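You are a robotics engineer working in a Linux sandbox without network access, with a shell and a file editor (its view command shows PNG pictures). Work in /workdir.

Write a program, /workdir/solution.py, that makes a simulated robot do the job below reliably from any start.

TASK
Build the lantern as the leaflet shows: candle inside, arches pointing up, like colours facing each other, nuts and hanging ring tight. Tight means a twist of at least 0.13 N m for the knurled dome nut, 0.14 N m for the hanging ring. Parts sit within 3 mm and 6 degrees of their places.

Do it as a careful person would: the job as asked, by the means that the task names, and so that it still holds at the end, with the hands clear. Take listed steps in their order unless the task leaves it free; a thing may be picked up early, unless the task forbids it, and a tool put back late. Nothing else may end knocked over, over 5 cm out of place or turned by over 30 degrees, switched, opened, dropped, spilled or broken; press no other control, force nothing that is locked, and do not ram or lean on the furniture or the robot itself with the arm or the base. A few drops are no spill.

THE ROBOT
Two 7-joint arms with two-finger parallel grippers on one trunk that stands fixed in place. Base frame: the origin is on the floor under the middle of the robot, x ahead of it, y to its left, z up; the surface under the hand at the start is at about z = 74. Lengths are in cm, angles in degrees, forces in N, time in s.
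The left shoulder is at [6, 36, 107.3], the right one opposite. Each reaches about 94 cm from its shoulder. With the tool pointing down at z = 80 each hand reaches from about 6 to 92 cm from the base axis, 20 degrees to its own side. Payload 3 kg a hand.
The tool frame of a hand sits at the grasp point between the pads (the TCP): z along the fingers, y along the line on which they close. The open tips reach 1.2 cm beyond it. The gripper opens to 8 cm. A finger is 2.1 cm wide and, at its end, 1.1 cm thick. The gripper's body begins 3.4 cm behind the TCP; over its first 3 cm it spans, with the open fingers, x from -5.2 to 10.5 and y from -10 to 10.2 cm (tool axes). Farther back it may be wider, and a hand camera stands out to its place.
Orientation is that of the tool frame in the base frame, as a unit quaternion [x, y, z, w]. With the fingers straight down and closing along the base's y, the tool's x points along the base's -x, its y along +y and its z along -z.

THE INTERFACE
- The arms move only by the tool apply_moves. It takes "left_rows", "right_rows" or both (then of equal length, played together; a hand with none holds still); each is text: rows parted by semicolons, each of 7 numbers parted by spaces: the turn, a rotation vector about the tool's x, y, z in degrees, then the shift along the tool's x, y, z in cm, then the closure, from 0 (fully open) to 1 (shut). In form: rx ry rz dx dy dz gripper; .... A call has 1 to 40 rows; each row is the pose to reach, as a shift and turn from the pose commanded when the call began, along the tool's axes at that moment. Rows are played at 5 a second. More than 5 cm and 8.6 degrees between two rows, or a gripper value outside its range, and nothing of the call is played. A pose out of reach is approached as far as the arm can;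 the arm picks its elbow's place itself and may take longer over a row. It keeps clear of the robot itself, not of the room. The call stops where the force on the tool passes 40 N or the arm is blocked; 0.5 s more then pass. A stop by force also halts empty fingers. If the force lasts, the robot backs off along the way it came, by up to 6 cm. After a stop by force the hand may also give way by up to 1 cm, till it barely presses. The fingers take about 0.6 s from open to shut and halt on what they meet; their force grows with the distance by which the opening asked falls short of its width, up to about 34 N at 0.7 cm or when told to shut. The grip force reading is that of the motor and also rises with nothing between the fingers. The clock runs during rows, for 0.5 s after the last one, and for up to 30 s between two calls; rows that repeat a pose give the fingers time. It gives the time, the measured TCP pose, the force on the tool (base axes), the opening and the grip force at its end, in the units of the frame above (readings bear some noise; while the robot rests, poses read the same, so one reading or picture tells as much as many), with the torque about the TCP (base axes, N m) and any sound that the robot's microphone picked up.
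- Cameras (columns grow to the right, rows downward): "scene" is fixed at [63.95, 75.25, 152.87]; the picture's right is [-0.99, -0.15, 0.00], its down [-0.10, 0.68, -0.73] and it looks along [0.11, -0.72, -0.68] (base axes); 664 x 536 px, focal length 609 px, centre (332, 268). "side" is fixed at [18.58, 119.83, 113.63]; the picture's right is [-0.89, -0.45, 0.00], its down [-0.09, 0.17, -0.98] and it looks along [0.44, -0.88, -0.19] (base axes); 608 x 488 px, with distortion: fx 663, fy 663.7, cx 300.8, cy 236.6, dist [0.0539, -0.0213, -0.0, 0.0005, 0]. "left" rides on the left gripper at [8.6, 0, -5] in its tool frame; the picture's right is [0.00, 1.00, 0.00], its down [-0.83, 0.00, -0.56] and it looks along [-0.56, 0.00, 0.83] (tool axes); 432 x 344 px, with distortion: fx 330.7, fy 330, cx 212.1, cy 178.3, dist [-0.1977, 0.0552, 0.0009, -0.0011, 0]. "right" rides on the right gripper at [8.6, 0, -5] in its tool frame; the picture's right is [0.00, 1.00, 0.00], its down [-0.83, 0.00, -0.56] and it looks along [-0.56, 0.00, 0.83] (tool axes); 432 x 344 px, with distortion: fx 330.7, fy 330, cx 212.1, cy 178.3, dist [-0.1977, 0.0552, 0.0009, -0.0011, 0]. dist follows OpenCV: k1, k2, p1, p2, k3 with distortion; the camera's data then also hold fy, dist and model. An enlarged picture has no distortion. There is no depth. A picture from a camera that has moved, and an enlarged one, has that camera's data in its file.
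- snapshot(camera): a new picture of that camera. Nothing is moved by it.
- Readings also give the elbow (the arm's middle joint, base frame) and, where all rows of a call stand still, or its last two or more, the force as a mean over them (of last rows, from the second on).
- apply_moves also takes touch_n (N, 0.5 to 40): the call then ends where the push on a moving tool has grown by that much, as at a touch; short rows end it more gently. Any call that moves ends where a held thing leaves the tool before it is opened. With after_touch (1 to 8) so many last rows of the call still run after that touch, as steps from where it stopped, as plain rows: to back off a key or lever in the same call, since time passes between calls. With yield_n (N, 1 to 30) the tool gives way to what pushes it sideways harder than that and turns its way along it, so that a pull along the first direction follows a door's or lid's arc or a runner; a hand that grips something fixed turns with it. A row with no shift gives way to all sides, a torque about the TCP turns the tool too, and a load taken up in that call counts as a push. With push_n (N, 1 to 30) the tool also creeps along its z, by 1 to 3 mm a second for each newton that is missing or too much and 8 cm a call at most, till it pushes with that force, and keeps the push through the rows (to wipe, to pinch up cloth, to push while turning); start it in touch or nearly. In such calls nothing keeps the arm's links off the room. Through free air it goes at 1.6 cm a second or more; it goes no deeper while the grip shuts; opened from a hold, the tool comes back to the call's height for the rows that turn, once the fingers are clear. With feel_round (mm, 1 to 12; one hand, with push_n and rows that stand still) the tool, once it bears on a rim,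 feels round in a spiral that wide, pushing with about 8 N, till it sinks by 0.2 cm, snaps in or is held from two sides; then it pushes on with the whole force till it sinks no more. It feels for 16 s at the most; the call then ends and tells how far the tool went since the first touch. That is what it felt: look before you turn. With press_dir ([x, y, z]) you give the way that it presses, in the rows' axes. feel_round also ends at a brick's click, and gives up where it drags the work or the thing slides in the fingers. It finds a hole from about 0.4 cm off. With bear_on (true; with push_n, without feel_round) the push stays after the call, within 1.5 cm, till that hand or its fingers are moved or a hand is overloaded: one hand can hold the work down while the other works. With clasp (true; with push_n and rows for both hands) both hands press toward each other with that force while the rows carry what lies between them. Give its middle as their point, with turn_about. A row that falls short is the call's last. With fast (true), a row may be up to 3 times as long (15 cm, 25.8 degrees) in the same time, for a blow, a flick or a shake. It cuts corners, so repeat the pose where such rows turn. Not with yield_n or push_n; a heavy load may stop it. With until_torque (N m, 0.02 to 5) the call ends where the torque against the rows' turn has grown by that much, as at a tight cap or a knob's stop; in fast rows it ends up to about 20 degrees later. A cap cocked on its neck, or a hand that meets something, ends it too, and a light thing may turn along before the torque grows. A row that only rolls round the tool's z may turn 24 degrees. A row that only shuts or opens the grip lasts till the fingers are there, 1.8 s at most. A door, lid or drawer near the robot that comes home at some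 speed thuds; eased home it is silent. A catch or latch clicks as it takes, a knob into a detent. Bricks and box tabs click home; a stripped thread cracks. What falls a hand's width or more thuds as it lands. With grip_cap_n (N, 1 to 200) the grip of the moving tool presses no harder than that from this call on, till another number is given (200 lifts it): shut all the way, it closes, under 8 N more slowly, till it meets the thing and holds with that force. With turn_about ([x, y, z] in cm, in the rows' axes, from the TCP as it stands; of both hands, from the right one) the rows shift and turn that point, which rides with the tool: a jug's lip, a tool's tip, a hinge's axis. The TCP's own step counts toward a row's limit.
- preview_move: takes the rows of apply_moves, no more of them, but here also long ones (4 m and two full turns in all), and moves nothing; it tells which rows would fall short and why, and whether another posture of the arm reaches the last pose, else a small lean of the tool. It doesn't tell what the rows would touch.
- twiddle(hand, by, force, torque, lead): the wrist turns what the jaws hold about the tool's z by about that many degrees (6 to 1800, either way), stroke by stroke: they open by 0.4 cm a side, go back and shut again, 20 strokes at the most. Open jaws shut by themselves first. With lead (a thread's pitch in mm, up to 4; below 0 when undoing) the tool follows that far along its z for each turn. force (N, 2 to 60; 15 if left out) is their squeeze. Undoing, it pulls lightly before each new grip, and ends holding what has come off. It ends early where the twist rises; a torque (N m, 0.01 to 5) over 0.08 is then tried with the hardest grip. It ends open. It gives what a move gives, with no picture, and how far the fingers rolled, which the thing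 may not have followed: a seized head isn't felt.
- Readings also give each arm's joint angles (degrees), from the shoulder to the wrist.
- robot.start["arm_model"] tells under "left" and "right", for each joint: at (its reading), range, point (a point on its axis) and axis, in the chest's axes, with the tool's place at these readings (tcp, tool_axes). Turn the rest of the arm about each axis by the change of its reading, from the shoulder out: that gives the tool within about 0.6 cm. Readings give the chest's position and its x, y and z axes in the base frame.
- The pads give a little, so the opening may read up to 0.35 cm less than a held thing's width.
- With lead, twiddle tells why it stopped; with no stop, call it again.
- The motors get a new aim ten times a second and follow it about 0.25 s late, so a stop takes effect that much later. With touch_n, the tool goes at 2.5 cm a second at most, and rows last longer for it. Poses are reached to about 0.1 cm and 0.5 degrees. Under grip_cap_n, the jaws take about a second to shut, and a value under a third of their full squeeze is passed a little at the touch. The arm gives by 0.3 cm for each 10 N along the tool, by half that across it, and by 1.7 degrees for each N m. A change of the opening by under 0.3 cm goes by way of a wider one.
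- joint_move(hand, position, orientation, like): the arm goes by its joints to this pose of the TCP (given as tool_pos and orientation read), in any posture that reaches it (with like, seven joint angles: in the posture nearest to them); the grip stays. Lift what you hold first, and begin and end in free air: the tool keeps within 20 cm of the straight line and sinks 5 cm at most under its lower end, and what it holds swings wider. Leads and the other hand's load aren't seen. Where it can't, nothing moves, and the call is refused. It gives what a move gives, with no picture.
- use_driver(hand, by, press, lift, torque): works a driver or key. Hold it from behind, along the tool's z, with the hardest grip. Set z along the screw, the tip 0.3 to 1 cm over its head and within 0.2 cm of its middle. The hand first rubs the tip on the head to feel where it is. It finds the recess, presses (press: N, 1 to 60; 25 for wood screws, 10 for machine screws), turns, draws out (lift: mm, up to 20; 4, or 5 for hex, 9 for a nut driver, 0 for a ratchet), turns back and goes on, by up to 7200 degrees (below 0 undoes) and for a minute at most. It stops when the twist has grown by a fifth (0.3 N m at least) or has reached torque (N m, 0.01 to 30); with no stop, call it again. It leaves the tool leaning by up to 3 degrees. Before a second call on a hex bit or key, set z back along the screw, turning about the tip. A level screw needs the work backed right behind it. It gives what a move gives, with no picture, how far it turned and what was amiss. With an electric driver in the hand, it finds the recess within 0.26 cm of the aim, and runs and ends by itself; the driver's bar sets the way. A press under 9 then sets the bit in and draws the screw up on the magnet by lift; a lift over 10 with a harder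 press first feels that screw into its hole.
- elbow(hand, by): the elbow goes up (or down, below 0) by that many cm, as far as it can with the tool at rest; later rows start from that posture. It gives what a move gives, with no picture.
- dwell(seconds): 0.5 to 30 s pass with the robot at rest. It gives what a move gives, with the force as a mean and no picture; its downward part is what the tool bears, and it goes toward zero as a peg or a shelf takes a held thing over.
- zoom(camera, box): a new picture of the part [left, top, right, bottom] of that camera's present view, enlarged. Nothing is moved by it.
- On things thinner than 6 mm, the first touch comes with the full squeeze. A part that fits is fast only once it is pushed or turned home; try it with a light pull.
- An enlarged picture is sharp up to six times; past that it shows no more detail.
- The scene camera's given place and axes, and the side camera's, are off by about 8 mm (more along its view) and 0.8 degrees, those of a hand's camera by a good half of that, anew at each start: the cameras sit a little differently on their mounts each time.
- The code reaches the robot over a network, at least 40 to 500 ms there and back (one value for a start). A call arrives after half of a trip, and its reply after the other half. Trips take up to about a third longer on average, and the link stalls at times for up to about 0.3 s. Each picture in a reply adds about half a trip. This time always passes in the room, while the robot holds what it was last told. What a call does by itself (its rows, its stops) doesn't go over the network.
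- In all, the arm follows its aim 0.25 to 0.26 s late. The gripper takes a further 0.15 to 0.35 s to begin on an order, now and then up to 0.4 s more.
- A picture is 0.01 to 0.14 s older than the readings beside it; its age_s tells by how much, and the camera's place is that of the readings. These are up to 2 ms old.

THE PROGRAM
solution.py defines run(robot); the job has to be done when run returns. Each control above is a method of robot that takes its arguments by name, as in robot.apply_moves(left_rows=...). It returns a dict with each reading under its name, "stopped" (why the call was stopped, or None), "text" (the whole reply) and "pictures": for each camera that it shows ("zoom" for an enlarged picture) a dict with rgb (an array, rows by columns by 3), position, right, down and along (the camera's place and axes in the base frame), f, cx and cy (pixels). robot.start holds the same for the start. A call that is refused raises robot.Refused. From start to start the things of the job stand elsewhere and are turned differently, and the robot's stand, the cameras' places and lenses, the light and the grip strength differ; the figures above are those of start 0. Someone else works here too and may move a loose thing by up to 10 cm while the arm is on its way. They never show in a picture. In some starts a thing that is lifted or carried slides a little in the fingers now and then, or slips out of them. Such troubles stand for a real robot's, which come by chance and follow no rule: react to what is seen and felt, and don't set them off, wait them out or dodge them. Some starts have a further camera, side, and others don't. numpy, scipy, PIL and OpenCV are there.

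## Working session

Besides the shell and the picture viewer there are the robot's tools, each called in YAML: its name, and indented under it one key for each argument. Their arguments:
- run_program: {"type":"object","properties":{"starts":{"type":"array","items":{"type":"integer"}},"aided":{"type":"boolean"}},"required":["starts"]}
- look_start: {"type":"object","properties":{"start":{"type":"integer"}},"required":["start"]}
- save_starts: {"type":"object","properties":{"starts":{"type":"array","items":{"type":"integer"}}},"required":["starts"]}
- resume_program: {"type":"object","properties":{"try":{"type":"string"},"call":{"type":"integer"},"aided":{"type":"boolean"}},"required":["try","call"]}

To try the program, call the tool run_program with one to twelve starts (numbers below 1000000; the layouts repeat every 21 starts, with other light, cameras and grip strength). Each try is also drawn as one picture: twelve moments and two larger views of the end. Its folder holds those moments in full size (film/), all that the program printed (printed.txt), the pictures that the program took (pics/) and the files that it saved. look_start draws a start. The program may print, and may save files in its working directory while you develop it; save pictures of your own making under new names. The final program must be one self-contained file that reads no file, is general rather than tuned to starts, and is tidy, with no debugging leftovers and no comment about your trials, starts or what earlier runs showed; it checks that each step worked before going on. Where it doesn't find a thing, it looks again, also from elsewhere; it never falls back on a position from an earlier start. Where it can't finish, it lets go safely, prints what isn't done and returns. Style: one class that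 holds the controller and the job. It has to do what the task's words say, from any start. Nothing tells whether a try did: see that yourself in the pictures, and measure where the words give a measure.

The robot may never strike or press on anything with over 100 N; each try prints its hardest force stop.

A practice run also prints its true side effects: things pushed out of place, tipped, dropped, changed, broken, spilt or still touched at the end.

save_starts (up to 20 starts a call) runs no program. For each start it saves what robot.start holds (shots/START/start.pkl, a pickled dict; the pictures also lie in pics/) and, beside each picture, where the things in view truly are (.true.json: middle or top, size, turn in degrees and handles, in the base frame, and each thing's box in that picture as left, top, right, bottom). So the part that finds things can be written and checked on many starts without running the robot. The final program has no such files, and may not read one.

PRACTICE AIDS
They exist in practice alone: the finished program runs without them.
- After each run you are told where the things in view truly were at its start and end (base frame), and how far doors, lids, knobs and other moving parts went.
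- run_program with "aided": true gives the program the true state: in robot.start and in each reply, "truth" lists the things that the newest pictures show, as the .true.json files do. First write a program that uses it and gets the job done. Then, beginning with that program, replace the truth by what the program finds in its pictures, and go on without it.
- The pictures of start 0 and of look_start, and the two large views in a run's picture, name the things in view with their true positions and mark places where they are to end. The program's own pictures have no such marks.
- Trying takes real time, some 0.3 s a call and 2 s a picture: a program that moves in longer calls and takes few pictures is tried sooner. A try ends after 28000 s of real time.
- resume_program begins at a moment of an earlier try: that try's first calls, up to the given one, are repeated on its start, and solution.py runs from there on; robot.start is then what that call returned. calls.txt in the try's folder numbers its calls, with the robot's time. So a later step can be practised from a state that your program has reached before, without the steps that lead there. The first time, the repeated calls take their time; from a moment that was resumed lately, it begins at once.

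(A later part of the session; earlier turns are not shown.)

```bash
cd /workdir && cat src/d_*.py src/e_*.py src/f_*.py
```

```text
def against_table(view):
    """How much warmer and how much brighter than the table each pixel is."""
    pixels = project(view, grid(np.arange(58, 90), np.arange(-45, 45), TABLE))
    table = np.median(sample(view.rgb, pixels[None, in_picture(view, pixels)])[0], 0)
    ratio = np.log((cv2.GaussianBlur(view.rgb, (0, 0), 0.7) + 8) / (table + 8))
    return ratio[..., 0] - ratio[..., 2], ratio.mean(2)


def leaflet_blocks(views):
    """The leaflet's sloping stand as a flight of blocks, from the large pale patch at the back."""
    places = grid(np.arange(80, 106, 0.5), np.arange(-60, 70, 3.0), TABLE)
    covered = np.zeros(len(places), bool)
    for view in views:
        pale = (against_table(view)[1] > 0.45) & (view.rgb.min(2) > 0.65 * view.rgb.max(2))
        mask = np.zeros(pale.shape, np.uint8)
        for patch in cv2.findContours(pale.astype(np.uint8), cv2.RETR_EXTERNAL,
                                      cv2.CHAIN_APPROX_SIMPLE)[0]:
            if patch[:, 0, 1].min() == 0 and cv2.contourArea(patch) > 100:
                cv2.fillConvexPoly(mask, cv2.convexHull(patch), 1)
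        pixels = project(view, places)
        covered |= (sample(mask, pixels[None])[0] > 0) & in_picture(view, pixels)
    rows = [[places[covered & (places[:, 1] == y), 0].min() + back + 10, y, 0, 10.3, 1.7, 0,
             TABLE + 1.5 * back + 4] for y in set(places[covered, 1]) for back in range(0, 18, 3)]
    return np.array(rows).reshape(-1, 7)


def unexplained(view, blocks):
    """The pixels that show neither the bare table nor one of the blocks."""
    warmth, brightness = against_table(view)
    mask = ((warmth > 0.3) | (brightness > 0.55)).astype(np.uint8)
    mask = cv2.morphologyEx(mask, cv2.MORPH_CLOSE, np.ones((3, 3), np.uint8))
    for x, y, yaw, half_x, half_y, rounding, top in blocks:
        ways = along(np.arange(22.5, 360, 45)).T
        border = np.sign(ways) * [half_x, half_y] + ways * (rounding + 0.4)
        corners = np.vstack([np.c_[border, np.full(8, z)] for z in (TABLE, top)])
        pixels = project(view, to_room(corners, make_pose((x, y), 0, yaw)))
        cv2.fillConvexPoly(mask, cv2.convexHull(np.rint(pixels).astype(np.int32)), 0)
    return mask


def occupied(views, places, heights):
    """Over which places something other than the table shows in all views, at one of the heights."""
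    points = places + np.array([[[0, 0, height]] for height in heights])
    covered, shown = np.ones(points.shape[:2], bool), 0
    for view in views:
        warmth, brightness = against_table(view)
        mask = (warmth > 0.2) | (brightness > 0.5) | (brightness < -0.35)
        mask = cv2.dilate(mask.astype(np.uint8), np.ones((7, 7)))
        pixels = project(view, points)
        inside = in_picture(view, pixels)
        covered[inside] &= mask[tuple(pixels[inside, ::-1].astype(int).T)] > 0
        shown = shown + inside
    return (covered & (shown > 1)).any(0)


def steep_pillars(views, thing, point, blocks):
    """Poses in which a pillar may lean steeply near a point. Its bright end is found first,
    and then which way it hangs from that."""
    def hanging(yaws, leans, pitch):
        return np.array([backed(make_pose((0, 0), 0, yaw, lean * along(turn)), -PILLAR)
                         for yaw, lean in product(yaws, leans) for turn in
                         np.linspace(0, 360, 1 + int(360 * along(lean)[1] / pitch), endpoint=False)])

    span, poses = np.arange(-12, 12, 0.3), []
    places = np.vstack([grid(point[0] + span, point[1] + span, TABLE + z) for z in np.arange(6, 14, 0.5)])
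    places = places[occupied(views, places, [0])]
    places = places[distances(places, blocks) > 0.3]
    ends = [SimpleNamespace(**dict(vars(view), whole=False)) for view in views]
    for pose in likely_poses(ends, thing, places, hanging(range(0, 90, 15), (0, 25, 50), 25), 0.25, 5):
        near = backed(pose, PILLAR)[:3] + list(product((-0.15, 0.15), (-0.15, 0.15), (-0.3, 0, 0.3)))
        poses += likely_poses(views, thing, near, hanging([pose[3]], range(4, 65, 4), 4), 0.3, 2)
    return poses


def find(views, thing, count, taken):
    """The likeliest poses of such a thing on the table, outside the blocks in `taken`."""
    shape = KINDS[thing.kind]
    radius, height = shape.core
    step = 0.4 if radius >= 2 else 0.2
    places = grid(np.arange(55, 98, step), np.arange(-55, 60, step), TABLE)
    covered, alone = np.zeros((2, len(places)))
    for view in views:
        mask, scale = unexplained(view, taken), pixels_per_cm(view, np.append(view.eye[:2], TABLE))
        span = np.arange(-int(scale * extent(thing)) - 12, int(scale * extent(thing)) + 13) / scale
        round_it = (abs(np.hypot(span, span[:, None]) - extent(thing) - 0.9) < 0.5).astype("f4")
        crowded = cv2.filter2D(mask.astype("f4"), -1, round_it / round_it.sum())
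        pixels = project(view, places + [0, 0, height])
        inside = in_picture(view, pixels)
        at = tuple(pixels[inside, ::-1].astype(int).T)
        hit = cv2.distanceTransform(mask, cv2.DIST_L2, 5)[at] > radius * scale
        covered[inside] += hit
        alone[inside] += hit * (1 - crowded[at])
    alone = (alone / np.maximum(covered, 1))[covered > 0]
    places = places[covered > 0]
    yaws = np.arange(0, shape.period or 1, min(15, 30 / extent(thing)))
    patches = np.unique(places[:, :2] // 20, axis=0, return_inverse=True)[1].ravel()
    scores, best_yaws = np.zeros((2, len(places)))
    for patch in set(patches):
        part = patches == patch
        table = scan(views, thing, places[part], upright(yaws), step)
        scores[part], best_yaws[part] = table.max(0), yaws[table.argmax(0)]
    scores *= alone ** (3 if thing.kind == "nut" else 0.7)  # the ring's foot looks like a nut
    results = []
    while len(results) < count and scores.max(initial=0) > 0.2:
        best = scores.argmax()
        results.append(make_pose(places[best], TABLE, best_yaws[best]))
        scores[norm(places - places[best], axis=1) < extent(thing) + 1.2] = 0
    return results


# ---------------------------------------------------------------- room and reach for the arms
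# Blocks are the solids as they stand in the room: [x, y, yaw, half length, half width,
# rounding, top]. Hand and wrist are balls of [x, y, z, radius], the hand's in the tool's axes.

HAND = np.array([[0, -5.3, -8, 5.3], [0, 5.3, -8, 4.8], [0, 0, -8, 4.2], [0, -2.5, -7.6, 4.3],
                 [0, 2.5, -7.6, 4.3], [0, 8.4, -5.2, 1.9], [0, -8.4, -5.2, 1.9], [0, 0, -6, 2.7],
                 [0, 8.4, -9, 2.5], [-4, 0, -6, 1.9], [-4, 0, -8.5, 1.9], [9, 0, -7, 2.7],
                 [5.5, 0, -9.5, 1.8], [0, 0, -13, 5.5], [0, 0, -18, 5.2], [0, 0, -23, 5.5]])
FINGER = np.array([[0.5, 0.55, 0.65, 0.55], [-0.5, 0.55, 0.65, 0.55], [0, 0.6, -0.4, 1.0],
                   [0, 1.3, -2.3, 1.3]])
FULL_STRETCH = 71.4  # of upper arm and forearm, with a little in hand
FLAT = ("pillar", "panel")
APPROACH = 2.5  # the last stretch to a fallen thing goes along the fingers


def blocks_of(thing, pose=None):
    pose = thing.pose if pose is None else pose
    if fallen(pose):
        points = to_room(hull(thing.kind), pose)
        return np.c_[points[:, :2], np.tile([0, 0, 0, 0.2], (len(points), 1)), points[:, 2]]
    rows = solids(thing)
    xy = pose[:2] + rows[:, :2] @ attitude(pose)[:2, :2].T
    return np.c_[xy, np.full(len(rows), pose[3]), rows[:, 2:5], pose[2] + rows[:, 6]]


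def post(xy, radius, height):
    return np.array([[xy[0], xy[1], 0, 0, 0, radius, TABLE + height]])


def gaps(points, blocks):
    """How far each point lies beside each block, seen from above."""
    c, s = along(blocks[:, 2])
    x, y = points[:, :1] - blocks[:, 0], points[:, 1:2] - blocks[:, 1]
    return np.hypot(np.maximum(abs(c * x + s * y) - blocks[:, 3], 0),
                    np.maximum(abs(c * y - s * x) - blocks[:, 4], 0)) - blocks[:, 5]


def distances(points, blocks):
    beside, above = gaps(points, blocks), points[:, 2:3] - blocks[:, 6]
    return np.hypot(np.maximum(beside, 0), np.maximum(above, 0)).min(1, initial=99)


def shoulder(hand):
    return np.array([6, 36 * SIDE[hand], 107.3])


def azimuth(hand, point):
    return heading(point[:2] - shoulder(hand)[:2])


def easy_yaw(hand, point):
    """The yaw at which the last joint is midway between its stops."""
    return azimuth(hand, point) - 45 * SIDE[hand]


def wrist(hand, pose):
    """Where the forearm ends, as seen from the shoulder."""
    up = attitude(pose)[:, 2]
    way = pose[:3] + 20.7 * up - shoulder(hand)
    across = way - (way @ up) * up
    return way - 8.8 * across / norm(across)


def roll_room(hand, pose):
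    """How far the last joint is from the nearer of its stops."""
    return 164 - abs(pose[3] - easy_yaw(hand, pose))


def reachable(hand, pose):
    return norm(wrist(hand, pose)) < FULL_STRETCH and roll_room(hand, pose) > 22


def usable(hand, pose):
    """Whether the hand reaches a pose, and the carrying height above it."""
    return reachable(hand, pose) and reachable(hand, at_height(pose, TABLE + 25))


def tool_for(hand, pose, offset):
    """Where the tool must be for a thing held at `offset` to be at a pose."""
    matrix = frame(pose) @ inv(frame(offset))
    return pose_of(matrix, easy_yaw(hand, matrix[:3, 3]))


def lowest_tip(pose, jaw):
    tips = np.array([[x, y, -1.2] for x in (-1.05, 1.05) for y in (-jaw / 2 - 1.1, jaw / 2 + 1.1)])
    return to_room(tips, pose)[:, 2].min()


def hand_balls(pose, jaw):
    fingers = FINGER + [0, jaw / 2, 0, 0]
    balls = np.vstack([fingers, fingers * [1, -1, 1, 1], HAND])
    balls[:, :3] = to_room(balls[:, :3] @ DOWN, pose)
    return balls


def room_between(balls, points, radii=0):
    return (norm(balls[:, None, :3] - points, axis=2) - balls[:, 3:] - radii).min()


def arm_balls(hand, pose, jaw):
    """Hand and forearm, with the elbow up. The wrist has a lobe along its bending axis."""
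    way = wrist(hand, pose)
    bend = np.arccos(np.clip((way @ way + 39.3 ** 2 - 32.7 ** 2) / (2 * 39.3 * norm(way)), -1, 1))
    back, forearm = (np.append(-np.cos(rise) * along(heading(way)), np.sin(rise))
                     for rise in np.arcsin(-way[2] / norm(way)) + bend + np.array([0, 0.2]))
    inward = SIDE[hand] * np.cross(attitude(pose)[:, 2], forearm)
    arm = [[*(shoulder(hand) + way + a * back + b * inward / norm(inward)), radius]
           for a, b, radius in ((0, 0, 5.5), (0, 4, 5.8), (0, 8.3, 6.6), (6, 3, 5.3), (6, 7, 5.8),
                                (12, 5, 5.3), (18, 2, 5.3), (25, 0, 5.3))]
    return np.vstack([hand_balls(pose, jaw), arm])


def clearance(hand, pose, jaw, blocks):
    """The room round the arm at a pose, and so also on its way straight down to it.
    The room beside the fingers counts double."""
    balls = arm_balls(hand, pose, jaw)
    room = distances(balls, blocks) - balls[:, 3]
    fingers = 2 * len(FINGER)
    return min(2 * room[:fingers].min(), room[fingers:].min(),
               (balls[fingers:, 2] - balls[fingers:, 3]).min() - TABLE)


def opening(kind):
    return {"ring": 4.8, "roof": 4.6, "cup": 5.8}.get(kind, KINDS[kind].width + 1.6)


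def grasp_of(hand, tool, pose, jaw, room, cost):
    """A way to grip a thing at a pose. The cost grows with lean, lack of room, and stretch."""
    cost += (norm(tool[4:]) / 6 - min(room, 2.5) - roll_room(hand, tool) / 200
             + max(0, norm(wrist(hand, tool)) - 68) / 2)
    return SimpleNamespace(hand=hand, tool=tool, offset=relative(tool, pose), jaw=jaw, cost=cost)


def surroundings(blocks, pose, floor):
    """The blocks near a pose. The finger tips may touch those that are no higher than a floor."""
    blocks = blocks[gaps(pose[None], blocks)[0] < 40]
    return blocks - np.outer(blocks[:, 6] < floor + 0.3, [0, 0, 0, 0, 0, 0, 0.6])


def grip_heights(kind):
    """A deep grip holds best; a tall thing can also be taken nearer its top."""
    return [KINDS[kind].grip + higher for higher in (0, 0.8)[:1 + (kind in FLAT)]]


def grasps(kind, pose, hands, blocks, leans):
    """The free ways to grip a standing thing, the best first.
    An upright hand takes the ring flat; a leaning one takes it as it can."""
    blocks, options = surroundings(blocks, pose, pose[2]), []
    for hand, lean, grip in product(hands, leans, grip_heights(kind)):
        pitch = {"pillar": 90, "panel": 180, "roof": 45, "ring": 10 if lean else 180}.get(kind, 15)
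        middle, (c, s) = easy_yaw(hand, pose), along(lean)
        for turn, sign in product(range(0, 360, pitch), (1, -1) if lean else (1,)):
            yaw = middle + wrap(pose[3] + turn - middle)
            askew = abs(wrap(turn, 180)) * (kind == "ring")
            height = max(grip - 0.3 * (askew > 25), 0.22 + 1.2 * c + 1.05 * s)
            tool = make_pose(pose, pose[2] + height, yaw, sign * lean * along(yaw))
            room = clearance(hand, tool, opening(kind), blocks) if usable(hand, tool) else 0
            if room > 0.8:
                cost = min(askew, 115 - askew) / 20 + 2 * (grip - KINDS[kind].grip)
                options.append(grasp_of(hand, tool, pose, opening(kind), room, cost))
    return sorted(options, key=lambda grasp: grasp.cost)


def pinches(kind, pose):
    """Where a fallen thing can be gripped, in its own axes: point, closing direction, width."""
    x, y, z = np.eye(3)
    if kind == "panel":
        return ([(height * z, x, 7.3) for height in (2.5, 4.5, 6.0)]
                + [(height * z, y, 0.3) for height in (0.7, 9.7)]
                + [(side * x + height * z, y, 0.3) for side in (-2.95, 2.95) for height in (2.5, 5)])
    if kind == "pillar":
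        return [(height * z, way, 1.8) for height in (3.0, 5.25, 9.8) for way in (x, y)]
    height, width = {"nut": (1.25, 1.8), "candle": (1.4, 2.7), "cup": (1.0, 4.2), "ring": (0.45, 2.2)}[kind]
    up = attitude(pose)[2]
    ways = [np.append(along(heading(up) + turn), 0) for turn in range(0, 180, 30)]
    return ([(height * z, way, width) for way in ways if abs(way @ up) < 0.2]
            + [(0.95 * z, z, 1.9)] * (kind == "nut"))


def approach_room(hand, tool, jaw, body, blocks):
    """The room round a hand that comes at a fallen thing, whose surface is `body`."""
    if not usable(hand, tool) or room_between(hand_balls(tool, jaw)[2 * len(FINGER):], body) < 0.5:
        return 0
    return min(clearance(hand, backed(tool, out), jaw, blocks) for out in (0, APPROACH))


def fallen_grasps(thing, hands, blocks):
    """The free ways to grip a thing that lies or leans, the best first."""
    body = to_room(hull(thing.kind), thing.pose)
    floor = floor_under(body)
    blocks, options = surroundings(blocks, thing.pose, floor), []
    ends = [np.zeros(6)] + [make_pose((0, 0), PILLAR, 0, (180, 0))] * (thing.kind == "pillar")
    for pose in [compose(thing.pose, end) for end in ends] if thing.kind != "roof" else []:
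        for (point, way, width), sign, turn, hand in product(
                pinches(thing.kind, pose), (1, -1), range(0, 360, 15), hands):
            own, jaw = np.eye(4), min(8, width + 1.6)
            first = np.eye(3)[0 if way[2] else 2]
            back = along(turn) @ [first, np.cross(way, first)]
            if attitude(pose)[2] @ back < 0.6:
                continue
            own[:3] = np.c_[np.cross(sign * way, back), sign * way, back, point]
            tool = tool_for(hand, pose, pose_of(inv(own), 0))
            tool[2] += max(0, floor + 0.05 - lowest_tip(tool, jaw))
            aside, _, depth = abs(to_own(to_room(point, pose), tool))
            room = approach_room(hand, tool, jaw, body, blocks) if aside < 0.8 and depth < 1.22 else 0
            if room > 0.4:
                options.append(grasp_of(hand, tool, pose, jaw, room, 2 * (width < 1)))
    return sorted(options, key=lambda grasp: grasp.cost)


def floor_under(body):
    return body[:, 2].min() if body[:, 2].min() > TABLE + 0.2 else TABLE


def rough_holds(thing, hands, blocks):
    """Ways to take a fallen thing along anyhow, the best first: with the shut fingers pressed on
    a flat one, or with the fingers round another from any side."""
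    body, flat = to_room(hull(thing.kind), thing.pose), thing.kind in FLAT
    floor = floor_under(body)
    blocks, options = surroundings(blocks, thing.pose, floor), []
    middle = middle_of(thing, thing.pose)
    points = to_room(np.array([[x, 0, z] for z in (1.5, 5.2, 8.9)
                               for x in (0, 2.3, -2.3)[:1 + 2 * (thing.kind == "panel")]]), thing.pose)
    for point, hand, turn, lean in product(points if flat else [middle], hands,
                                           range(-135, 136, 15), (0, 14, -14, 28, -28, 42, -42)):
        yaw = easy_yaw(hand, point) + turn
        tool = make_pose(point, point[2], yaw, lean * along(yaw))
        if flat:
            jaw = 0
            tool[:3] += [0, 0, KINDS[thing.kind].width / 2] + attitude(tool) @ [0.9 * np.sign(lean), 0, 1.2]
        else:
            across = to_own(body, tool)[:, 1]
            jaw = min(8, np.ptp(across) + 1.3)
            tool[:3] += attitude(tool)[:, 1] * (across.min() + across.max()) / 2
            tool[2] += max(0, floor + 0.05 - lowest_tip(tool, jaw))
        room = approach_room(hand, tool, jaw, body, blocks)
        if room > 0.4:
            options.append(grasp_of(hand, tool, thing.pose, jaw, room, norm(point - middle) / 4))
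    return sorted(options, key=lambda grasp: grasp.cost)


def meeting(giver, kind, offset, jaw):
    """The poses of both hands at which the other one takes a held thing by its top, or None."""
    taker, side, options = OTHER[giver], SIDE[giver], []
    for lean, yaw, grip in product((90, 60, 30), (-90, 0, 90), grip_heights(kind)):
        given = make_pose((61, 10 * side), TABLE + 30, yaw * side, (0, -lean * side))
        pose = compose(given, offset)
        aslant = max(0, -side * pose[5]) + abs(pose[4])
        for turn in range(0, 360, KINDS[kind].period or 15) if aslant < 35 else []:
            held = make_pose((0, 0), -grip, turn)
            taken = tool_for(taker, pose, held)
            others = hand_balls(taken, opening(kind) + 1)
            room = room_between(hand_balls(given, jaw), others[:, :3], others[:, 3])
            if room > 0.2 and reachable(taker, taken):
                cost = norm(taken[4:]) + lean / 2 + aslant - 20 * min(room, 2) + 10 * grip
                options.append((cost - roll_room(taker, taken) / 10, given, held))
    return min(options, key=lambda option: option[0])[1:] if options else None


def rights(kind, grasp):
    """Whether a fallen thing in this grip can be set upright. A nut is too small to be passed on:
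    the hand has to lean with it, which it can do less far towards its camera."""
    if kind == "nut":
        return -46 < grasp.offset[4] < 64 and abs(grasp.offset[5]) < 10
    return bool(meeting(grasp.hand, kind, grasp.offset, grasp.jaw))

# ---------------------------------------------------------------- the controller and the job

CAMERA, SIGHT = np.array([8.6, 0, -5]), np.array([-0.5615, 0, 0.8275])  # in the tool's axes
CAMERA_AXES = np.c_[[0, 1, 0], np.cross(SIGHT, [0, 1, 0]), SIGHT]
PAD_EDGES = np.vstack([line([0.883, side * y0, z0], [0.883, side * y1, z1], count) @ DOWN
                       for side in (1, -1) for y0, z0, y1, z1, count in (
                           (4.928, 0.9, 4.937, -0.3, 14), (4.3, 1.05, 4.85, 1.05, 5),
                           (4.3, -0.455, 4.79, -0.455, 5))])  # of the open fingers
LEANS = (0, 7, 14, 21, 28, 34, 40, 46)
FITTER = {"pillar": ["right"], "panel": ["left"], "nut": ["right"]}  # else either hand
SEAT = {"cup": PLATE, "candle": PLATE + 0.25, "roof": PLATE + PILLAR, "nut": 12.5, "ring": 16.2}
DEEPEST = 9.2  # the least height of the tool between the rods
SURE = 0.53  # the score at which the search for a lost thing ends
TIGHT = {"nut": 0.13, "ring": 0.14}  # N m


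class LanternBuilder:
    """Any step that goes wrong raises RuntimeError; `insist` then finds what is lost and retries."""

    def __init__(self, robot):
        self.robot = robot
        self.now = dict(robot.start)
        self.aim = {hand: self.measured(hand) for hand in SIDE}
        self.jaw = {hand: 8.0 for hand in SIDE}
        self.mount = {hand: np.zeros(7) for hand in SIDE}
        self.eye = {}  # where each hand's camera is said to be, from the hand
        self.hand = "right"  # the hand at work
        self.held = None  # the thing in it; its pose is relative to the tool
        self.surveyor = None  # the hand that last measured the lantern
        self.leaflet = np.zeros((0, 7))
        self.base = thing_of("base")
        self.holder = {"pillar": thing_of("pillar board", parts=self.full_holder("pillar")),
                       "panel": thing_of("panel rack", parts=self.full_holder("panel"))}
        self.loose = []  # the things that stand or lie about
        self.spoilt = []  # the grasps that have failed
        self.lost = [self.base, thing_of("roof"), *self.holder.values()]
        self.lost += [thing_of(kind) for kind in ("cup", "candle", *["nut"] * 4, "ring")]

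    @staticmethod
    def full_holder(kind):
        if kind == "pillar":
            return [thing_of(kind, make_pose((x, 0), 1.4)) for x in PEGS]
        return [thing_of(kind, make_pose((0, y), 0.8)) for y in SLOTS]

    def lose(self, thing, how="is not where it was"):
        if thing is self.held:
            thing.pose, self.held = self.foot(), None
        if thing in self.loose:
            self.loose.remove(thing)
        self.lost.append(thing)
        raise RuntimeError("the %s %s" % (thing.kind, how))

    def doubt(self, thing, how):
        """Ends a step such that the thing is looked at anew, unless it is in its rack."""
        if thing in self.loose:
            self.lose(thing, how)
        raise RuntimeError("the %s %s" % (thing.kind, how))

    # ------------------------------------------------------------ moving

    def measured(self, hand=None):
        hand = hand or self.hand
        matrix = np.eye(4)
        matrix[:3, 3] = self.now[hand + "_tool_pos"]
        matrix[:3, :3] = Rotation.from_quat(self.now[hand + "_orientation"]).as_matrix() @ DOWN
        roll = SIDE[hand] * self.now[hand + "_joint angles"][6]
        return pose_of(matrix, azimuth(hand, matrix[:3, 3]) + roll)

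    def foot(self):
        return compose(self.measured(), self.held.pose)

    def gripping(self):
        return self.now[self.hand + "_width"] > 0.1

    def play(self, steps, **options):
        """Plays (pose, opening) steps. Tells whether the hand got through them unstopped."""
        hand, start = self.hand, self.aim[self.hand]
        axes = attitude(start) @ DOWN
        rows = [[*Rotation.from_matrix(axes.T @ attitude(pose) @ DOWN).as_rotvec(degrees=True),
                 *(axes.T @ (pose[:3] - start[:3])), 1 - jaw / 8] for pose, jaw in steps]
        text = "; ".join(" ".join("%.4f" % value for value in row) for row in rows)
        self.now.update(self.robot.apply_moves(**{hand + "_rows": text}, **options))
        through = not self.now["stopped"] and "out of reach" not in self.now["text"]
        self.jaw[hand] = steps[-1][1]
        self.aim[hand] = steps[-1][0].copy() if through and "push_n" not in options else self.measured()
        if self.held and (not self.gripping() or "left the tool" in self.now["text"]):
            self.lose(self.held, "slipped out of the fingers")
        return through

    def move(self, *poses, jaw=None, step=4.5, rest=0, **options):
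        jaw = self.jaw[self.hand] if jaw is None else jaw
        path = [self.aim[self.hand]]
        for end in poses:
            start = path[-1]
            turn = norm(end[3:] - start[3:]) * (1 + max(norm(start[4:]), norm(end[4:])) / 200)
            count = max(1, norm(end[:3] - start[:3]) / step, turn / 8.3)
            path += list(np.linspace(start, end, int(np.ceil(count)) + 1)[1:])
        steps = [(pose, jaw) for pose in path[1:] + path[-1:] * rest]
        size = 40 if np.ptp([pose[3] for pose in path]) < 170 else 20
        return all(self.play(steps[k:k + size], **options) for k in range(0, len(steps), size))

    def lower(self, z, step=0.5, touch=4):
        """Goes straight down to a height. Tells whether it got there without touching."""
        return self.move(at_height(self.aim[self.hand], z), step=step, touch_n=touch)

    def downward(self):
        """The way down, in the tool's axes."""
        return list((attitude(self.aim[self.hand]) @ DOWN).T @ [0, 0, -1])

    def set_jaw(self, jaw, squeeze=200):
        self.play([(self.aim[self.hand], jaw)] * 2, grip_cap_n=squeeze)

    def safe_height(self, *poses):
        """A height of the tool at which hand and load pass over everything."""
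        hang = 0
        for pose in poses:
            balls = arm_balls(self.hand, pose, 0)
            hang = max(hang, pose[2] - (balls[:, 2] - balls[:, 3]).min())
            if self.held:
                load = to_room(hull(self.held.kind), compose(pose, self.held.pose))
                hang = max(hang, pose[2] - load[:, 2].min() + 0.3)
        tops = [blocks_of(thing)[:, 6].max() for thing in (self.base, *self.loose)]
        return max(TABLE + ROD_TIP, *tops) + hang + 1.3

    def rise(self):
        start = self.aim[self.hand]
        if start[2] < self.safe_height(start) - 0.1:
            if not self.move(at_height(start, self.safe_height(start)), step=3):
                raise RuntimeError("the hand was stopped on its way up")

    def travel(self, pose, jaw=None, roughly=False):
        """Goes up, across, and down to a pose in free air; if roughly, as near as the arm gets."""
        start = self.aim[self.hand]
        height = self.safe_height(*np.linspace(start, pose, 4))
        path = [at_height(end, height) for end in (start, pose) if end[2] < height - 0.1]
        through = self.move(*path, pose, jaw=jaw, step=3 if self.held else 4.5, rest=3)
        if not through and (self.now["stopped"] or not roughly):
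            raise RuntimeError("the hand was stopped on its way")

    def use(self, hand):
        """Makes a hand the one at work, once the other is out of its way or it is itself unwound."""
        if hand != self.hand or self.swivel() > 50:
            self.park()
            self.hand = hand

    def park(self):
        """Takes the hand aside, and there brings the elbow back up if it has swung out."""
        hand = self.hand
        self.travel(make_pose((66, 50 * SIDE[hand]), 106), None if self.held else 8, roughly=True)
        if self.swivel() > 20:
            self.now.update(self.robot.joint_move(
                hand=hand, position=self.now[hand + "_tool_pos"], orientation=self.now[hand + "_orientation"],
                like=self.robot.start[hand + "_joint angles"]))
            self.aim[hand] = self.measured()

    def swivel(self):
        return abs(self.now[self.hand + "_joint angles"][2])

    def settle(self, pose):
        """Takes out what the arm misses a pose by, as seen at the foot of what it holds."""
        foot = self.held.pose if self.held else np.zeros(6)
        for turn in range(5):
            actual = self.measured()
            miss = (compose(pose, foot) - compose(actual, foot))[:3]
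            askew = norm(pose[3:] - actual[3:]) > 0.5 and turn < 2
            if norm(miss[:2]) < 0.03 and abs(miss[2]) < 0.08 and not askew:
                break
            self.aim[self.hand] = actual if askew else pose - np.r_[miss, 0, 0, 0]
            self.move(pose, rest=1)
        self.aim[self.hand] = pose.copy()
```

```bash
cd /workdir && cat src/h_*.py
```

```text
    # ------------------------------------------------------------ picking up and putting down

    def placing(self, hand, thing, offset, jaw, target, blocks=None):
        """The best of the like-looking poses of a target for a thing held at `offset`, or None.
        Less room is asked once it is held, since a grip is never quite as planned."""
        kind, blocks = thing.kind, self.blocks() if blocks is None else blocks
        slack = 0.3 * bool(self.held)
        in_lantern = norm(target[:2] - self.base.pose[:2]) < 7
        turns = np.arange(0, 360, KINDS[kind].period or 15)
        if lying(target):
            turns = [0]
        elif fallen(target):  # both fingers at the same height
            turns = heading(target[4:]) - heading(attitude(offset)[1]) - target[3] + np.array([90, 270])
        elif in_lantern and not KINDS[kind].period:
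            turns = offset[3] + np.arange(0, 360, 180 if kind == "nut" else 90)
        options = []
        for turn in turns if abs(norm(offset[4:]) - norm(target[4:])) < 54 else []:
            pose = target + [0, 0, 0, turn, 0, 0]
            tool = tool_for(hand, pose, offset)
            if norm(tool[4:]) < 54 and lowest_tip(tool, 0) > TABLE - 0.1 - slack and usable(hand, tool):
                room = 2 if in_lantern and kind not in FLAT else clearance(hand, tool, jaw, blocks)
                if room > (0.4 if fallen(target) else 0.7) - slack:
                    options.append((grasp_of(hand, tool, pose, jaw, room, 0).cost, pose))
        return min(options, key=lambda option: option[0])[1] if options else None

    def failures(self, grasp):
        """How often a grasp much like this one has failed."""
        return sum(other.hand == grasp.hand and (abs(other.tool - grasp.tool) < (2, 2, 2, 25, 10, 10)).all()
                   for other in self.spoilt)

    def plan(self, thing, targets, hands, leans):
        """A grasp with which a thing gets to one of the targets, and that target; or None.
        A fallen thing other than a nut is set upright by way of the other hand."""
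        blocks, kind, righting = self.blocks(thing), thing.kind, fallen(thing.pose) and not lying(targets[0])
        if not fallen(thing.pose):
            options = sorted(grasps(kind, thing.pose, hands, blocks, leans), key=self.failures)[:12]
        else:
            options = fallen_grasps(thing, hands, blocks)
            options += [] if righting or kind in FLAT else rough_holds(thing, hands, blocks)
        for grasp in sorted(options, key=self.failures):
            grasp.passed = righting and kind != "nut" and rights(kind, grasp)
            for target in targets:
                if grasp.passed or self.placing(grasp.hand, thing, grasp.offset, grasp.jaw, target, blocks) is not None:
                    return grasp, target
        return None

    def pick(self, thing, targets, hands, leans):
        """Looks at a thing from close by, grips it, and lifts it clear of all others. Gives the
        target that it can be brought to, or None if it is better left for now."""
        plan = self.plan(thing, targets, hands, leans)
        if plan and thing in self.loose:
            self.use(plan[0].hand)
            self.locate(thing, plan[0].tool[3])
            plan = self.plan(thing, targets, [self.hand], leans)
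        if not plan:
            return None
        grasp, target = plan
        if not self.grip(thing, grasp):
            self.rise()
            self.spoilt.append(grasp)
            self.doubt(thing, "was not gripped")
        offset = grasp.offset.copy()
        if not fallen(thing.pose):
            offset = relative(self.measured(), thing.pose)
            offset[[1, 5]] = 0  # the fingers centre it and set it square
            if thing.kind in ("pillar", "panel", "ring"):
                offset[3] -= wrap(offset[3], 90)
        for holder in self.holder.values():
            holder.parts = [part for part in holder.parts
                            if norm(compose(holder.pose, part.pose)[:3] - thing.pose[:3]) > 1.5]
        if thing in self.loose:
            self.loose.remove(thing)
        self.held, thing.home, thing.pose, thing.jaw = thing, thing.pose, offset, grasp.jaw
        self.rise()
        if grasp.passed:
            self.hand_over()
        return target

    def grip(self, thing, grasp):
        """Comes down on a thing and shuts the fingers. Tells whether they hold it."""
        tool = grasp.tool
        near = backed(tool, APPROACH) if fallen(thing.pose) else at_height(tool, tool[2] + 3)
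        above = at_height(near, max(near[2], self.safe_height(near)))
        self.travel(above, jaw=grasp.jaw)
        if norm(tool[4:]) > 15 and self.swivel() > 20:
            self.park()  # so that the forearm takes the room that was planned for it
            self.travel(above, jaw=grasp.jaw)
        if self.aim[self.hand][2] > near[2] + 0.5 and not self.lower(near[2], step=2):
            return False
        self.settle(at_height(near, self.aim[self.hand][2]))
        low = lowest_tip(tool, grasp.jaw) < TABLE + 0.15
        end = at_height(tool, tool[2] + 0.5 * low)
        if not self.move(end, step=0.5, touch_n=4):
            return False
        self.settle(end)
        if low:
            self.lower(tool[2] - 0.4, 0.05, 2)
            self.move(at_height(tool, self.measured()[2] + 0.05))
            grasp.offset = relative(self.measured(), compose(tool, grasp.offset))
        self.set_jaw(0, KINDS[thing.kind].squeeze)
        width = self.now[self.hand + "_width"]
        least = 0.1 if thing.kind == "ring" or fallen(thing.pose) else max(0.1, grasp.jaw - 2.7)
        if least < width < grasp.jaw - 0.4:
            return True
        self.set_jaw(grasp.jaw)
        return False

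    def hand_over(self):
        """Passes the held thing to the other hand, which takes it by its top."""
        giver, taker, thing = self.hand, OTHER[self.hand], self.held
        poses = meeting(giver, thing.kind, thing.pose, thing.jaw)
        if not poses:
            raise RuntimeError("the %s cannot be passed on" % thing.kind)
        self.travel(poses[0])
        self.inspect_held(4)
        taken = tool_for(taker, self.foot(), poses[1])
        self.hand, self.held = taker, None
        try:
            self.travel(backed(taken, 6), jaw=opening(thing.kind) + 1)
            if self.move(taken, step=0.5, touch_n=4):
                self.set_jaw(0, KINDS[thing.kind].squeeze)
            if not (self.jaw[taker] == 0 and self.gripping()):
                self.set_jaw(opening(thing.kind) + 1)
                self.move(backed(taken, 12))
                self.park()
                raise RuntimeError("the other hand missed the %s" % thing.kind)
        except RuntimeError:
            self.hand, self.held = giver, thing
            raise
        self.hand = giver
        self.set_jaw(thing.jaw)
        self.move(backed(self.aim[giver], 12), step=2)
        self.park()
        self.hand, self.held, thing.pose, thing.jaw = taker, thing, poses[1], opening(thing.kind)
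        self.inspect_held(4)

    def hover(self, target, above, exact=True):
        """Brings the held thing over a target. Gives the tool's pose for it to be at the target."""
        thing = self.held
        pose = self.placing(self.hand, thing, thing.pose, thing.jaw, target)
        if pose is None:
            raise RuntimeError("the %s cannot be brought to its place" % thing.kind)
        tool = tool_for(self.hand, pose, thing.pose)
        self.travel(at_height(tool, max(self.safe_height(tool), tool[2] + above)))
        if exact:
            self.inspect_held()
            tool = tool_for(self.hand, pose, thing.pose)
            self.move(at_height(tool, self.aim[self.hand][2]))
        if self.aim[self.hand][2] > tool[2] + above + 0.1 and not self.lower(tool[2] + above, 1.5):
            raise RuntimeError("the %s met something on its way down" % thing.kind)
        if exact:
            self.settle(at_height(tool, tool[2] + above))
        return tool

    def let_go(self):
        """Opens and leaves upwards. Gives the thing, with its pose in the room."""
        thing, pose, self.held = self.held, self.foot(), None
        thing.pose = pose
        self.set_jaw(thing.jaw)
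        self.rise()
        return thing

    def set_aside(self, spots=()):
        """Puts the held thing down at the first of the spots that it gets to, else where it can."""
        thing = self.held
        pose = thing.home if lying(thing.pose) and lying(thing.home) else make_pose(self.foot(), TABLE)
        others = self.resting_places(thing_of(thing.kind, pose), self.base.pose)
        for spot in chain(spots, chain.from_iterable(others)):
            if self.placing(self.hand, thing, thing.pose, thing.jaw, spot) is not None:
                self.lower(self.hover(spot, 1.2, False)[2] - 0.8, 0.1, 2.5)
                self.loose.append(thing)
                self.let_go()
                if not lying(spot):
                    thing.pose = make_pose(thing.pose, TABLE, thing.pose[3])
                return
        raise RuntimeError("there is no room to put the %s down" % thing.kind)

    # ------------------------------------------------------------ making room

    def blocks_later(self, thing, base, built):
        """What will stand round a thing once the base is at a pose, bare or built upon."""
        first = [kind for kind in ("cup", "candle") if kind != thing.kind and thing.kind != "cup"]
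        others = [other for other in self.loose if other is not thing and other.kind not in first]
        lantern = [post(base, 8.2, 14.5), post(base, 1.5, STUD_TIP)] if built else [
            blocks_of(thing_of("base"), base) + [0, 0, 0, 0, 0, 0.6, 0]]
        return np.vstack([self.leaflet] + lantern
                         + [blocks_of(other) for other in [*self.holder.values(), *others]])

    def handy(self, thing, pose, base, spare):
        """Whether a thing at a pose can be gripped from straight above when it is needed."""
        blocks = self.blocks_later(thing, base, thing.kind not in ("cup", "candle"))
        blocks[:, 5] += spare / 8
        return not fallen(pose) and any(
            all(grasps(thing.kind, pose + np.r_[out * along(azimuth(hand, pose)), 0, 0, 0, 0],
                       [hand], blocks, [0]) for out in (spare, 0))
            for hand in self.fitters(thing.kind, base))

    def spots(self, thing, base, keep_free):
        """Free places on the table, the nearest first; for a held thing those in its hand's reach."""
        places = grid(np.arange(61, 80, 2.0), np.arange(-44, 45, 2.0), TABLE)
        blocks = np.vstack([self.blocks(thing), keep_free, post(base, 11, 0)])
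        places = places[gaps(places, blocks).min(1) > extent(thing) + 3]
        if self.held:
            places = places[norm(places - shoulder(self.hand), axis=1) < 88 + norm(self.held.pose[4:]) / 3]
        return [make_pose(place, TABLE, heading(place[:2] - base[:2]) + turn)
                for place in sorted(places, key=lambda place: norm(place[:2] - thing.pose[:2]))
                for turn in ((0, 30, -30, 60, -60, 90) if thing.kind == "ring" else (0,))]

    def open_ground(self, thing, turns):
        """Poses like that of a fallen thing, but turned and in the open; the best first."""
        middle, blocks = middle_of(thing, thing.pose), self.blocks(thing)
        own = relative(make_pose(middle, to_room(hull(thing.kind), thing.pose)[:, 2].min()), thing.pose)
        places = grid(np.arange(60, 81, 2.0), np.arange(-50, 51, 2.0), TABLE)
        room = gaps(places, blocks).min(1)
        cost = norm(places - middle, axis=1) / 3 - np.minimum(room, 12) + np.maximum(places[:, 0] - 68, 0) / 2
        for place, turn in product(places[cost.argsort()][room[cost.argsort()] > 4], turns):
            yield compose(make_pose(place, TABLE, turn), own)

    def grips_at(self, thing, pose):
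        """The ways to grip a fallen thing once it lies at about that pose."""
        return fallen_grasps(thing_of(thing.kind, pose), SIDE, self.blocks(thing) + [0, 0, 0, 0, 0, 0.7, 0])

    def resting_places(self, thing, base, keep_free=np.zeros((0, 7))):
        """Lists of poses in which to put a thing down, the best list first: upright; for a nut
        on its rim, from where it rights itself; for a fallen thing lying so that it can be righted."""
        free, errors = self.spots(thing, base, keep_free), (8, -8) if thing.kind == "ring" else (0,)
        spots = list(islice((spot for spot in free if all(
            self.handy(thing, spot + [0, 0, 0, error, 0, 0], base, 3) for error in errors)), 60))
        yield spots
        if thing.kind == "nut":
            yield [np.r_[spot[:3], 0, 0, 0] + resting(thing, 20, turn)
                   for spot in spots[::3] for turn in range(0, 360, 30)]
        if lying(thing.pose):
            poses = self.open_ground(thing, np.array([0, 50, -50, 120, -120]) - heading(thing.pose[4:]))
            poses = (pose for pose in islice(poses, 0, 240, 3)
                     if any(rights(thing.kind, grasp) for grasp in self.grips_at(thing, pose)))
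            for _ in range(4):
                yield list(islice(poses, 4))
        elif self.held:
            hands = self.fitters(thing.kind, base)
            yield sorted(free, key=lambda spot: max(norm(spot[:3] - shoulder(hand)) for hand in hands))

    def relocate(self, thing, base, keep_free=np.zeros((0, 7))):
        """Moves a loose thing to where it is handy, or else a step towards that."""
        grippable = thing.kind not in FLAT or not fallen(thing.pose) or self.movable(thing)
        for targets in self.resting_places(thing, base, keep_free) if grippable else []:
            if targets and self.plan(thing, targets, SIDE, LEANS):
                spot = self.pick(thing, targets, SIDE, LEANS)
                if spot is not None:
                    self.set_aside([spot] + targets)
                return
        if not (self.slide(thing) if thing.kind in FLAT and fallen(thing.pose) else self.shift_lantern(thing)):
            self.doubt(thing, "cannot be brought within easy reach")

    def slides(self, thing):
        """Free ways to slide a flat thing into the open: the hold on it, and where it gets to."""
        blocks, holds = self.blocks(thing), rough_holds(thing, SIDE, self.blocks(thing))
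        body = to_room(hull(thing.kind), thing.pose)[::5]
        least = min(0.4, gaps(body, blocks).min() - 0.1)
        for goal in self.open_ground(thing, [0]) if holds else []:
            way = (goal - thing.pose) * [1, 1, 0, 0, 0, 0]
            shifts = np.linspace(0, way, int(norm(way) / 1.5) + 2)[1:]
            if norm(way) > 1.5 and all(gaps(body + shift[:3], blocks).min() > least for shift in shifts):
                for hold in holds[::max(1, len(holds) // 60)]:
                    if usable(hold.hand, hold.tool + way) and all(
                            clearance(hold.hand, hold.tool + shift, 0, blocks) > 0.4 for shift in shifts):
                        yield hold, way, goal
                        break

    def slide(self, thing):
        """Presses on a flat thing that cannot be gripped, and slides it to where it can."""
        best = None
        for hold, way, goal in islice(self.slides(thing), 40):
            options = self.grips_at(thing, goal)
            worth = bool(options) + any(rights(thing.kind, grasp) for grasp in options)
            if best is None or worth > best[0]:
                best = worth, hold, way, goal
            if worth == 2:
                break
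        if best is None:
            return False
        _, hold, way, goal = best
        self.use(hold.hand)
        self.travel(at_height(hold.tool, self.safe_height(hold.tool)), jaw=0)
        if self.lower(hold.tool[2] + 1.2, 2) and not self.lower(hold.tool[2] - 0.8, 0.1, 2):
            self.move(self.aim[self.hand] + way, step=0.6, push_n=4, press_dir=self.downward())
            thing.pose = goal
        self.rise()
        self.locate(thing, hold.tool[3])
        return True

    def movable(self, thing, base=None):
        """Whether there is any grip on a thing, now or with the base at another pose."""
        blocks = self.blocks(thing) if base is None else self.blocks_later(thing, base, self.fitted("roof"))
        if fallen(thing.pose):
            return bool(fallen_grasps(thing, SIDE, blocks)
                        or thing.kind not in FLAT and rough_holds(thing, SIDE, blocks))
        return any(grasps(thing.kind, thing.pose, SIDE, blocks, [lean]) for lean in LEANS)

    @staticmethod
    def within_reach(base, spare=1.0, hands=SIDE):
        """Whether the right hand gets above all rods, and the hands above the middle."""
        rods = [compose(base, make_pose(rod, 0))[:2] for rod in RODS]
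        return (max(norm(rod - shoulder("right")[:2]) for rod in rods) < 78.4 - spare and base[0] > 62.4 + spare
                and all(norm(base[:2] - shoulder(hand)[:2]) < 74.4 - spare for hand in hands))

    def fitters(self, kind, base):
        """The hands that can bring a kind of thing to its seat."""
        return FITTER.get(kind, SIDE if self.within_reach(base, -1) else ["right"])

    def drags(self):
        """Ways to pull the base by one rod: the rod, its way, and the base's poses on that way.
        The base swings in behind the rod like a trailer."""
        for rod, slant in product(RODS, range(-45, 46, 15)):
            start = compose(self.base.pose, make_pose(rod, 0))
            way = along(self.base.pose[3] + heading(rod) + slant)
            poses, behind = [self.base.pose], slant
            for length in range(1, 22):
                behind -= 0.4 * np.degrees(np.sin(np.radians(behind)) / norm(rod))
                yaw = self.base.pose[3] + slant - behind
                end = start[:2] + length * way
                poses = poses + [make_pose(end - norm(rod) * along(yaw + heading(rod)), TABLE, yaw)]
                if length % 2 and poses[-1][0] > 62 and norm(end - shoulder("right")[:2]) < 78:
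                    yield rod, length * way, poses

    def choose_drag(self, suits):
        """The drag to a pose that suits for which the least has to be moved, and what that is."""
        fixed = np.vstack([self.leaflet] + [blocks_of(holder) for holder in self.holder.values()])
        free = np.array([self.movable(thing) for thing in self.loose], bool)
        options = []
        for rod, way, poses in self.drags():
            swept = np.vstack([blocks_of(thing_of("base"), pose)[:1] for pose in poses[2:] or poses])
            first = np.array([gaps(thing.pose[None], swept).min() < extent(thing) + 1.3
                              for thing in self.loose], bool)
            near = sum(norm(thing.pose[:2] - poses[-1][:2]) < 14 for thing in self.loose)
            if gaps(poses[-1][None], fixed).min() > 10.5 and all(free | ~first):
                options.append((len(poses) + 8 * sum(first) + 4 * near, rod, way, poses[-1], swept, first))
        best = None
        suiting = (option for option in sorted(options, key=lambda option: option[0]) if suits(option[3]))
        for _, (cost, rod, way, final, swept, first) in zip(range(25), suiting):
            first = first | [not self.movable(thing, final) for thing in self.loose]
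            stuck = sum(first & ~free)
            if best is None or stuck < best[0]:
                best = stuck, rod, way, final, swept, [
                    thing for thing, early in zip(self.loose, first & free) if early]
            if not stuck:
                break
        if best is None:
            raise RuntimeError("there is no room to move the base")
        return best[1:]

    def haul(self, handle, way, lift, final):
        """Takes the lantern a way across the table by a rod or by its roof, barely lifted."""
        self.use("right")
        before = self.base.pose
        self.measure_lantern()
        if norm(self.base.pose[:2] - before[:2]) > 1:
            raise RuntimeError("the base has been moved")
        handle = thing_of(handle.kind, compose(self.base.pose, handle.pose))
        options = grasps(handle.kind, handle.pose, ["right"], self.blocks(handle), LEANS[:4])
        if not (options and self.grip(handle, options[0])):
            raise RuntimeError("the base was not gripped")
        lifted = options[0].tool + [0, 0, lift, 0, 0, 0]
        self.move(lifted, step=0.2)
        self.move(lifted + np.r_[way, 0, 0, 0, 0], step=0.4, touch_n=15)
        self.move(at_height(self.aim[self.hand], lifted[2] - lift), step=0.2)
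        self.set_jaw(opening(handle.kind))
        self.base.pose = final
        self.rise()
        self.measure_lantern()

    def pull_base(self, suits):
        rod, way, final, swept, early = self.choose_drag(suits)
        for thing in early:
            before = thing.pose
            self.relocate(thing, final, swept)
            if norm(thing.pose[:2] - before[:2]) < 1:
                raise RuntimeError("the %s is still in the way" % thing.kind)
        self.haul(thing_of("rod", make_pose(rod, 0)), way, 0.2, final)

    def shift_lantern(self, thing):
        """Once nuts hold its roof, takes the lantern out of the way to a thing that has fallen
        near it. Tells whether there was a place for it."""
        if len(self.fitted("nut")) < 2 or self.movable(thing):
            return False
        pose, blocks = self.base.pose, self.blocks(self.base)
        edge = to_room(oblong(5.76, 5.76, 0, 24, 0)[:, 0], pose)
        least = np.minimum(gaps(edge, blocks).min(0) - 0.05, 1.2)

        def cost(way):
            return norm(way) / 10 + sum(max(0, 17 - norm((other.pose[:3] - pose[:3] - way)[:2])) for other in self.loose)

        ways = (way for way in sorted(grid(np.arange(-12, 13, 2.0), np.arange(-27, 28, 3.0), 0), key=cost)
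                if self.within_reach(pose + np.r_[way, 0, 0, 0], 0.5, ["right"])
                and all((gaps(edge + shift, blocks) > least).all() for shift in np.linspace(0, way, 40)))
        for way in islice(ways, 40):
            final = pose + np.r_[way, 0, 0, 0]
            if self.movable(thing, final):
                self.haul(self.fitted("roof")[0], way[:2], 0.5, final)
                return True
        return False

    def place_base(self):
        """Pulls the base to where both hands reach it from straight above."""
        for _ in range(3):
            if not self.within_reach(self.base.pose, 0):
                self.pull_base(self.within_reach)
        if not self.within_reach(self.base.pose, 0):
            raise RuntimeError("the base stays out of reach")

    def make_handy(self):
        """Moves nuts and ring that would be hard to get at once the lantern stands."""
        moved = []
        while True:
            if self.held:
                self.set_aside()
            self.place_base()
            home = self.base.pose
            awkward = [thing for thing in self.loose if thing.kind in ("nut", "ring")
                       and moved.count(thing) < 3 and not self.handy(thing, thing.pose, home, 0.8)]
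            if not awkward:
                return
            thing = max(awkward, key=lambda thing: (self.movable(thing), thing.kind == "ring"))
            if not self.movable(thing):
                self.pull_base(lambda pose: self.movable(thing, pose + [0.5, 0.8, 0, 0, 0, 0])
                               and self.movable(thing, pose + [0.5, -0.8, 0, 0, 0, 0]))
            self.relocate(thing, home)
            moved.append(thing)
```

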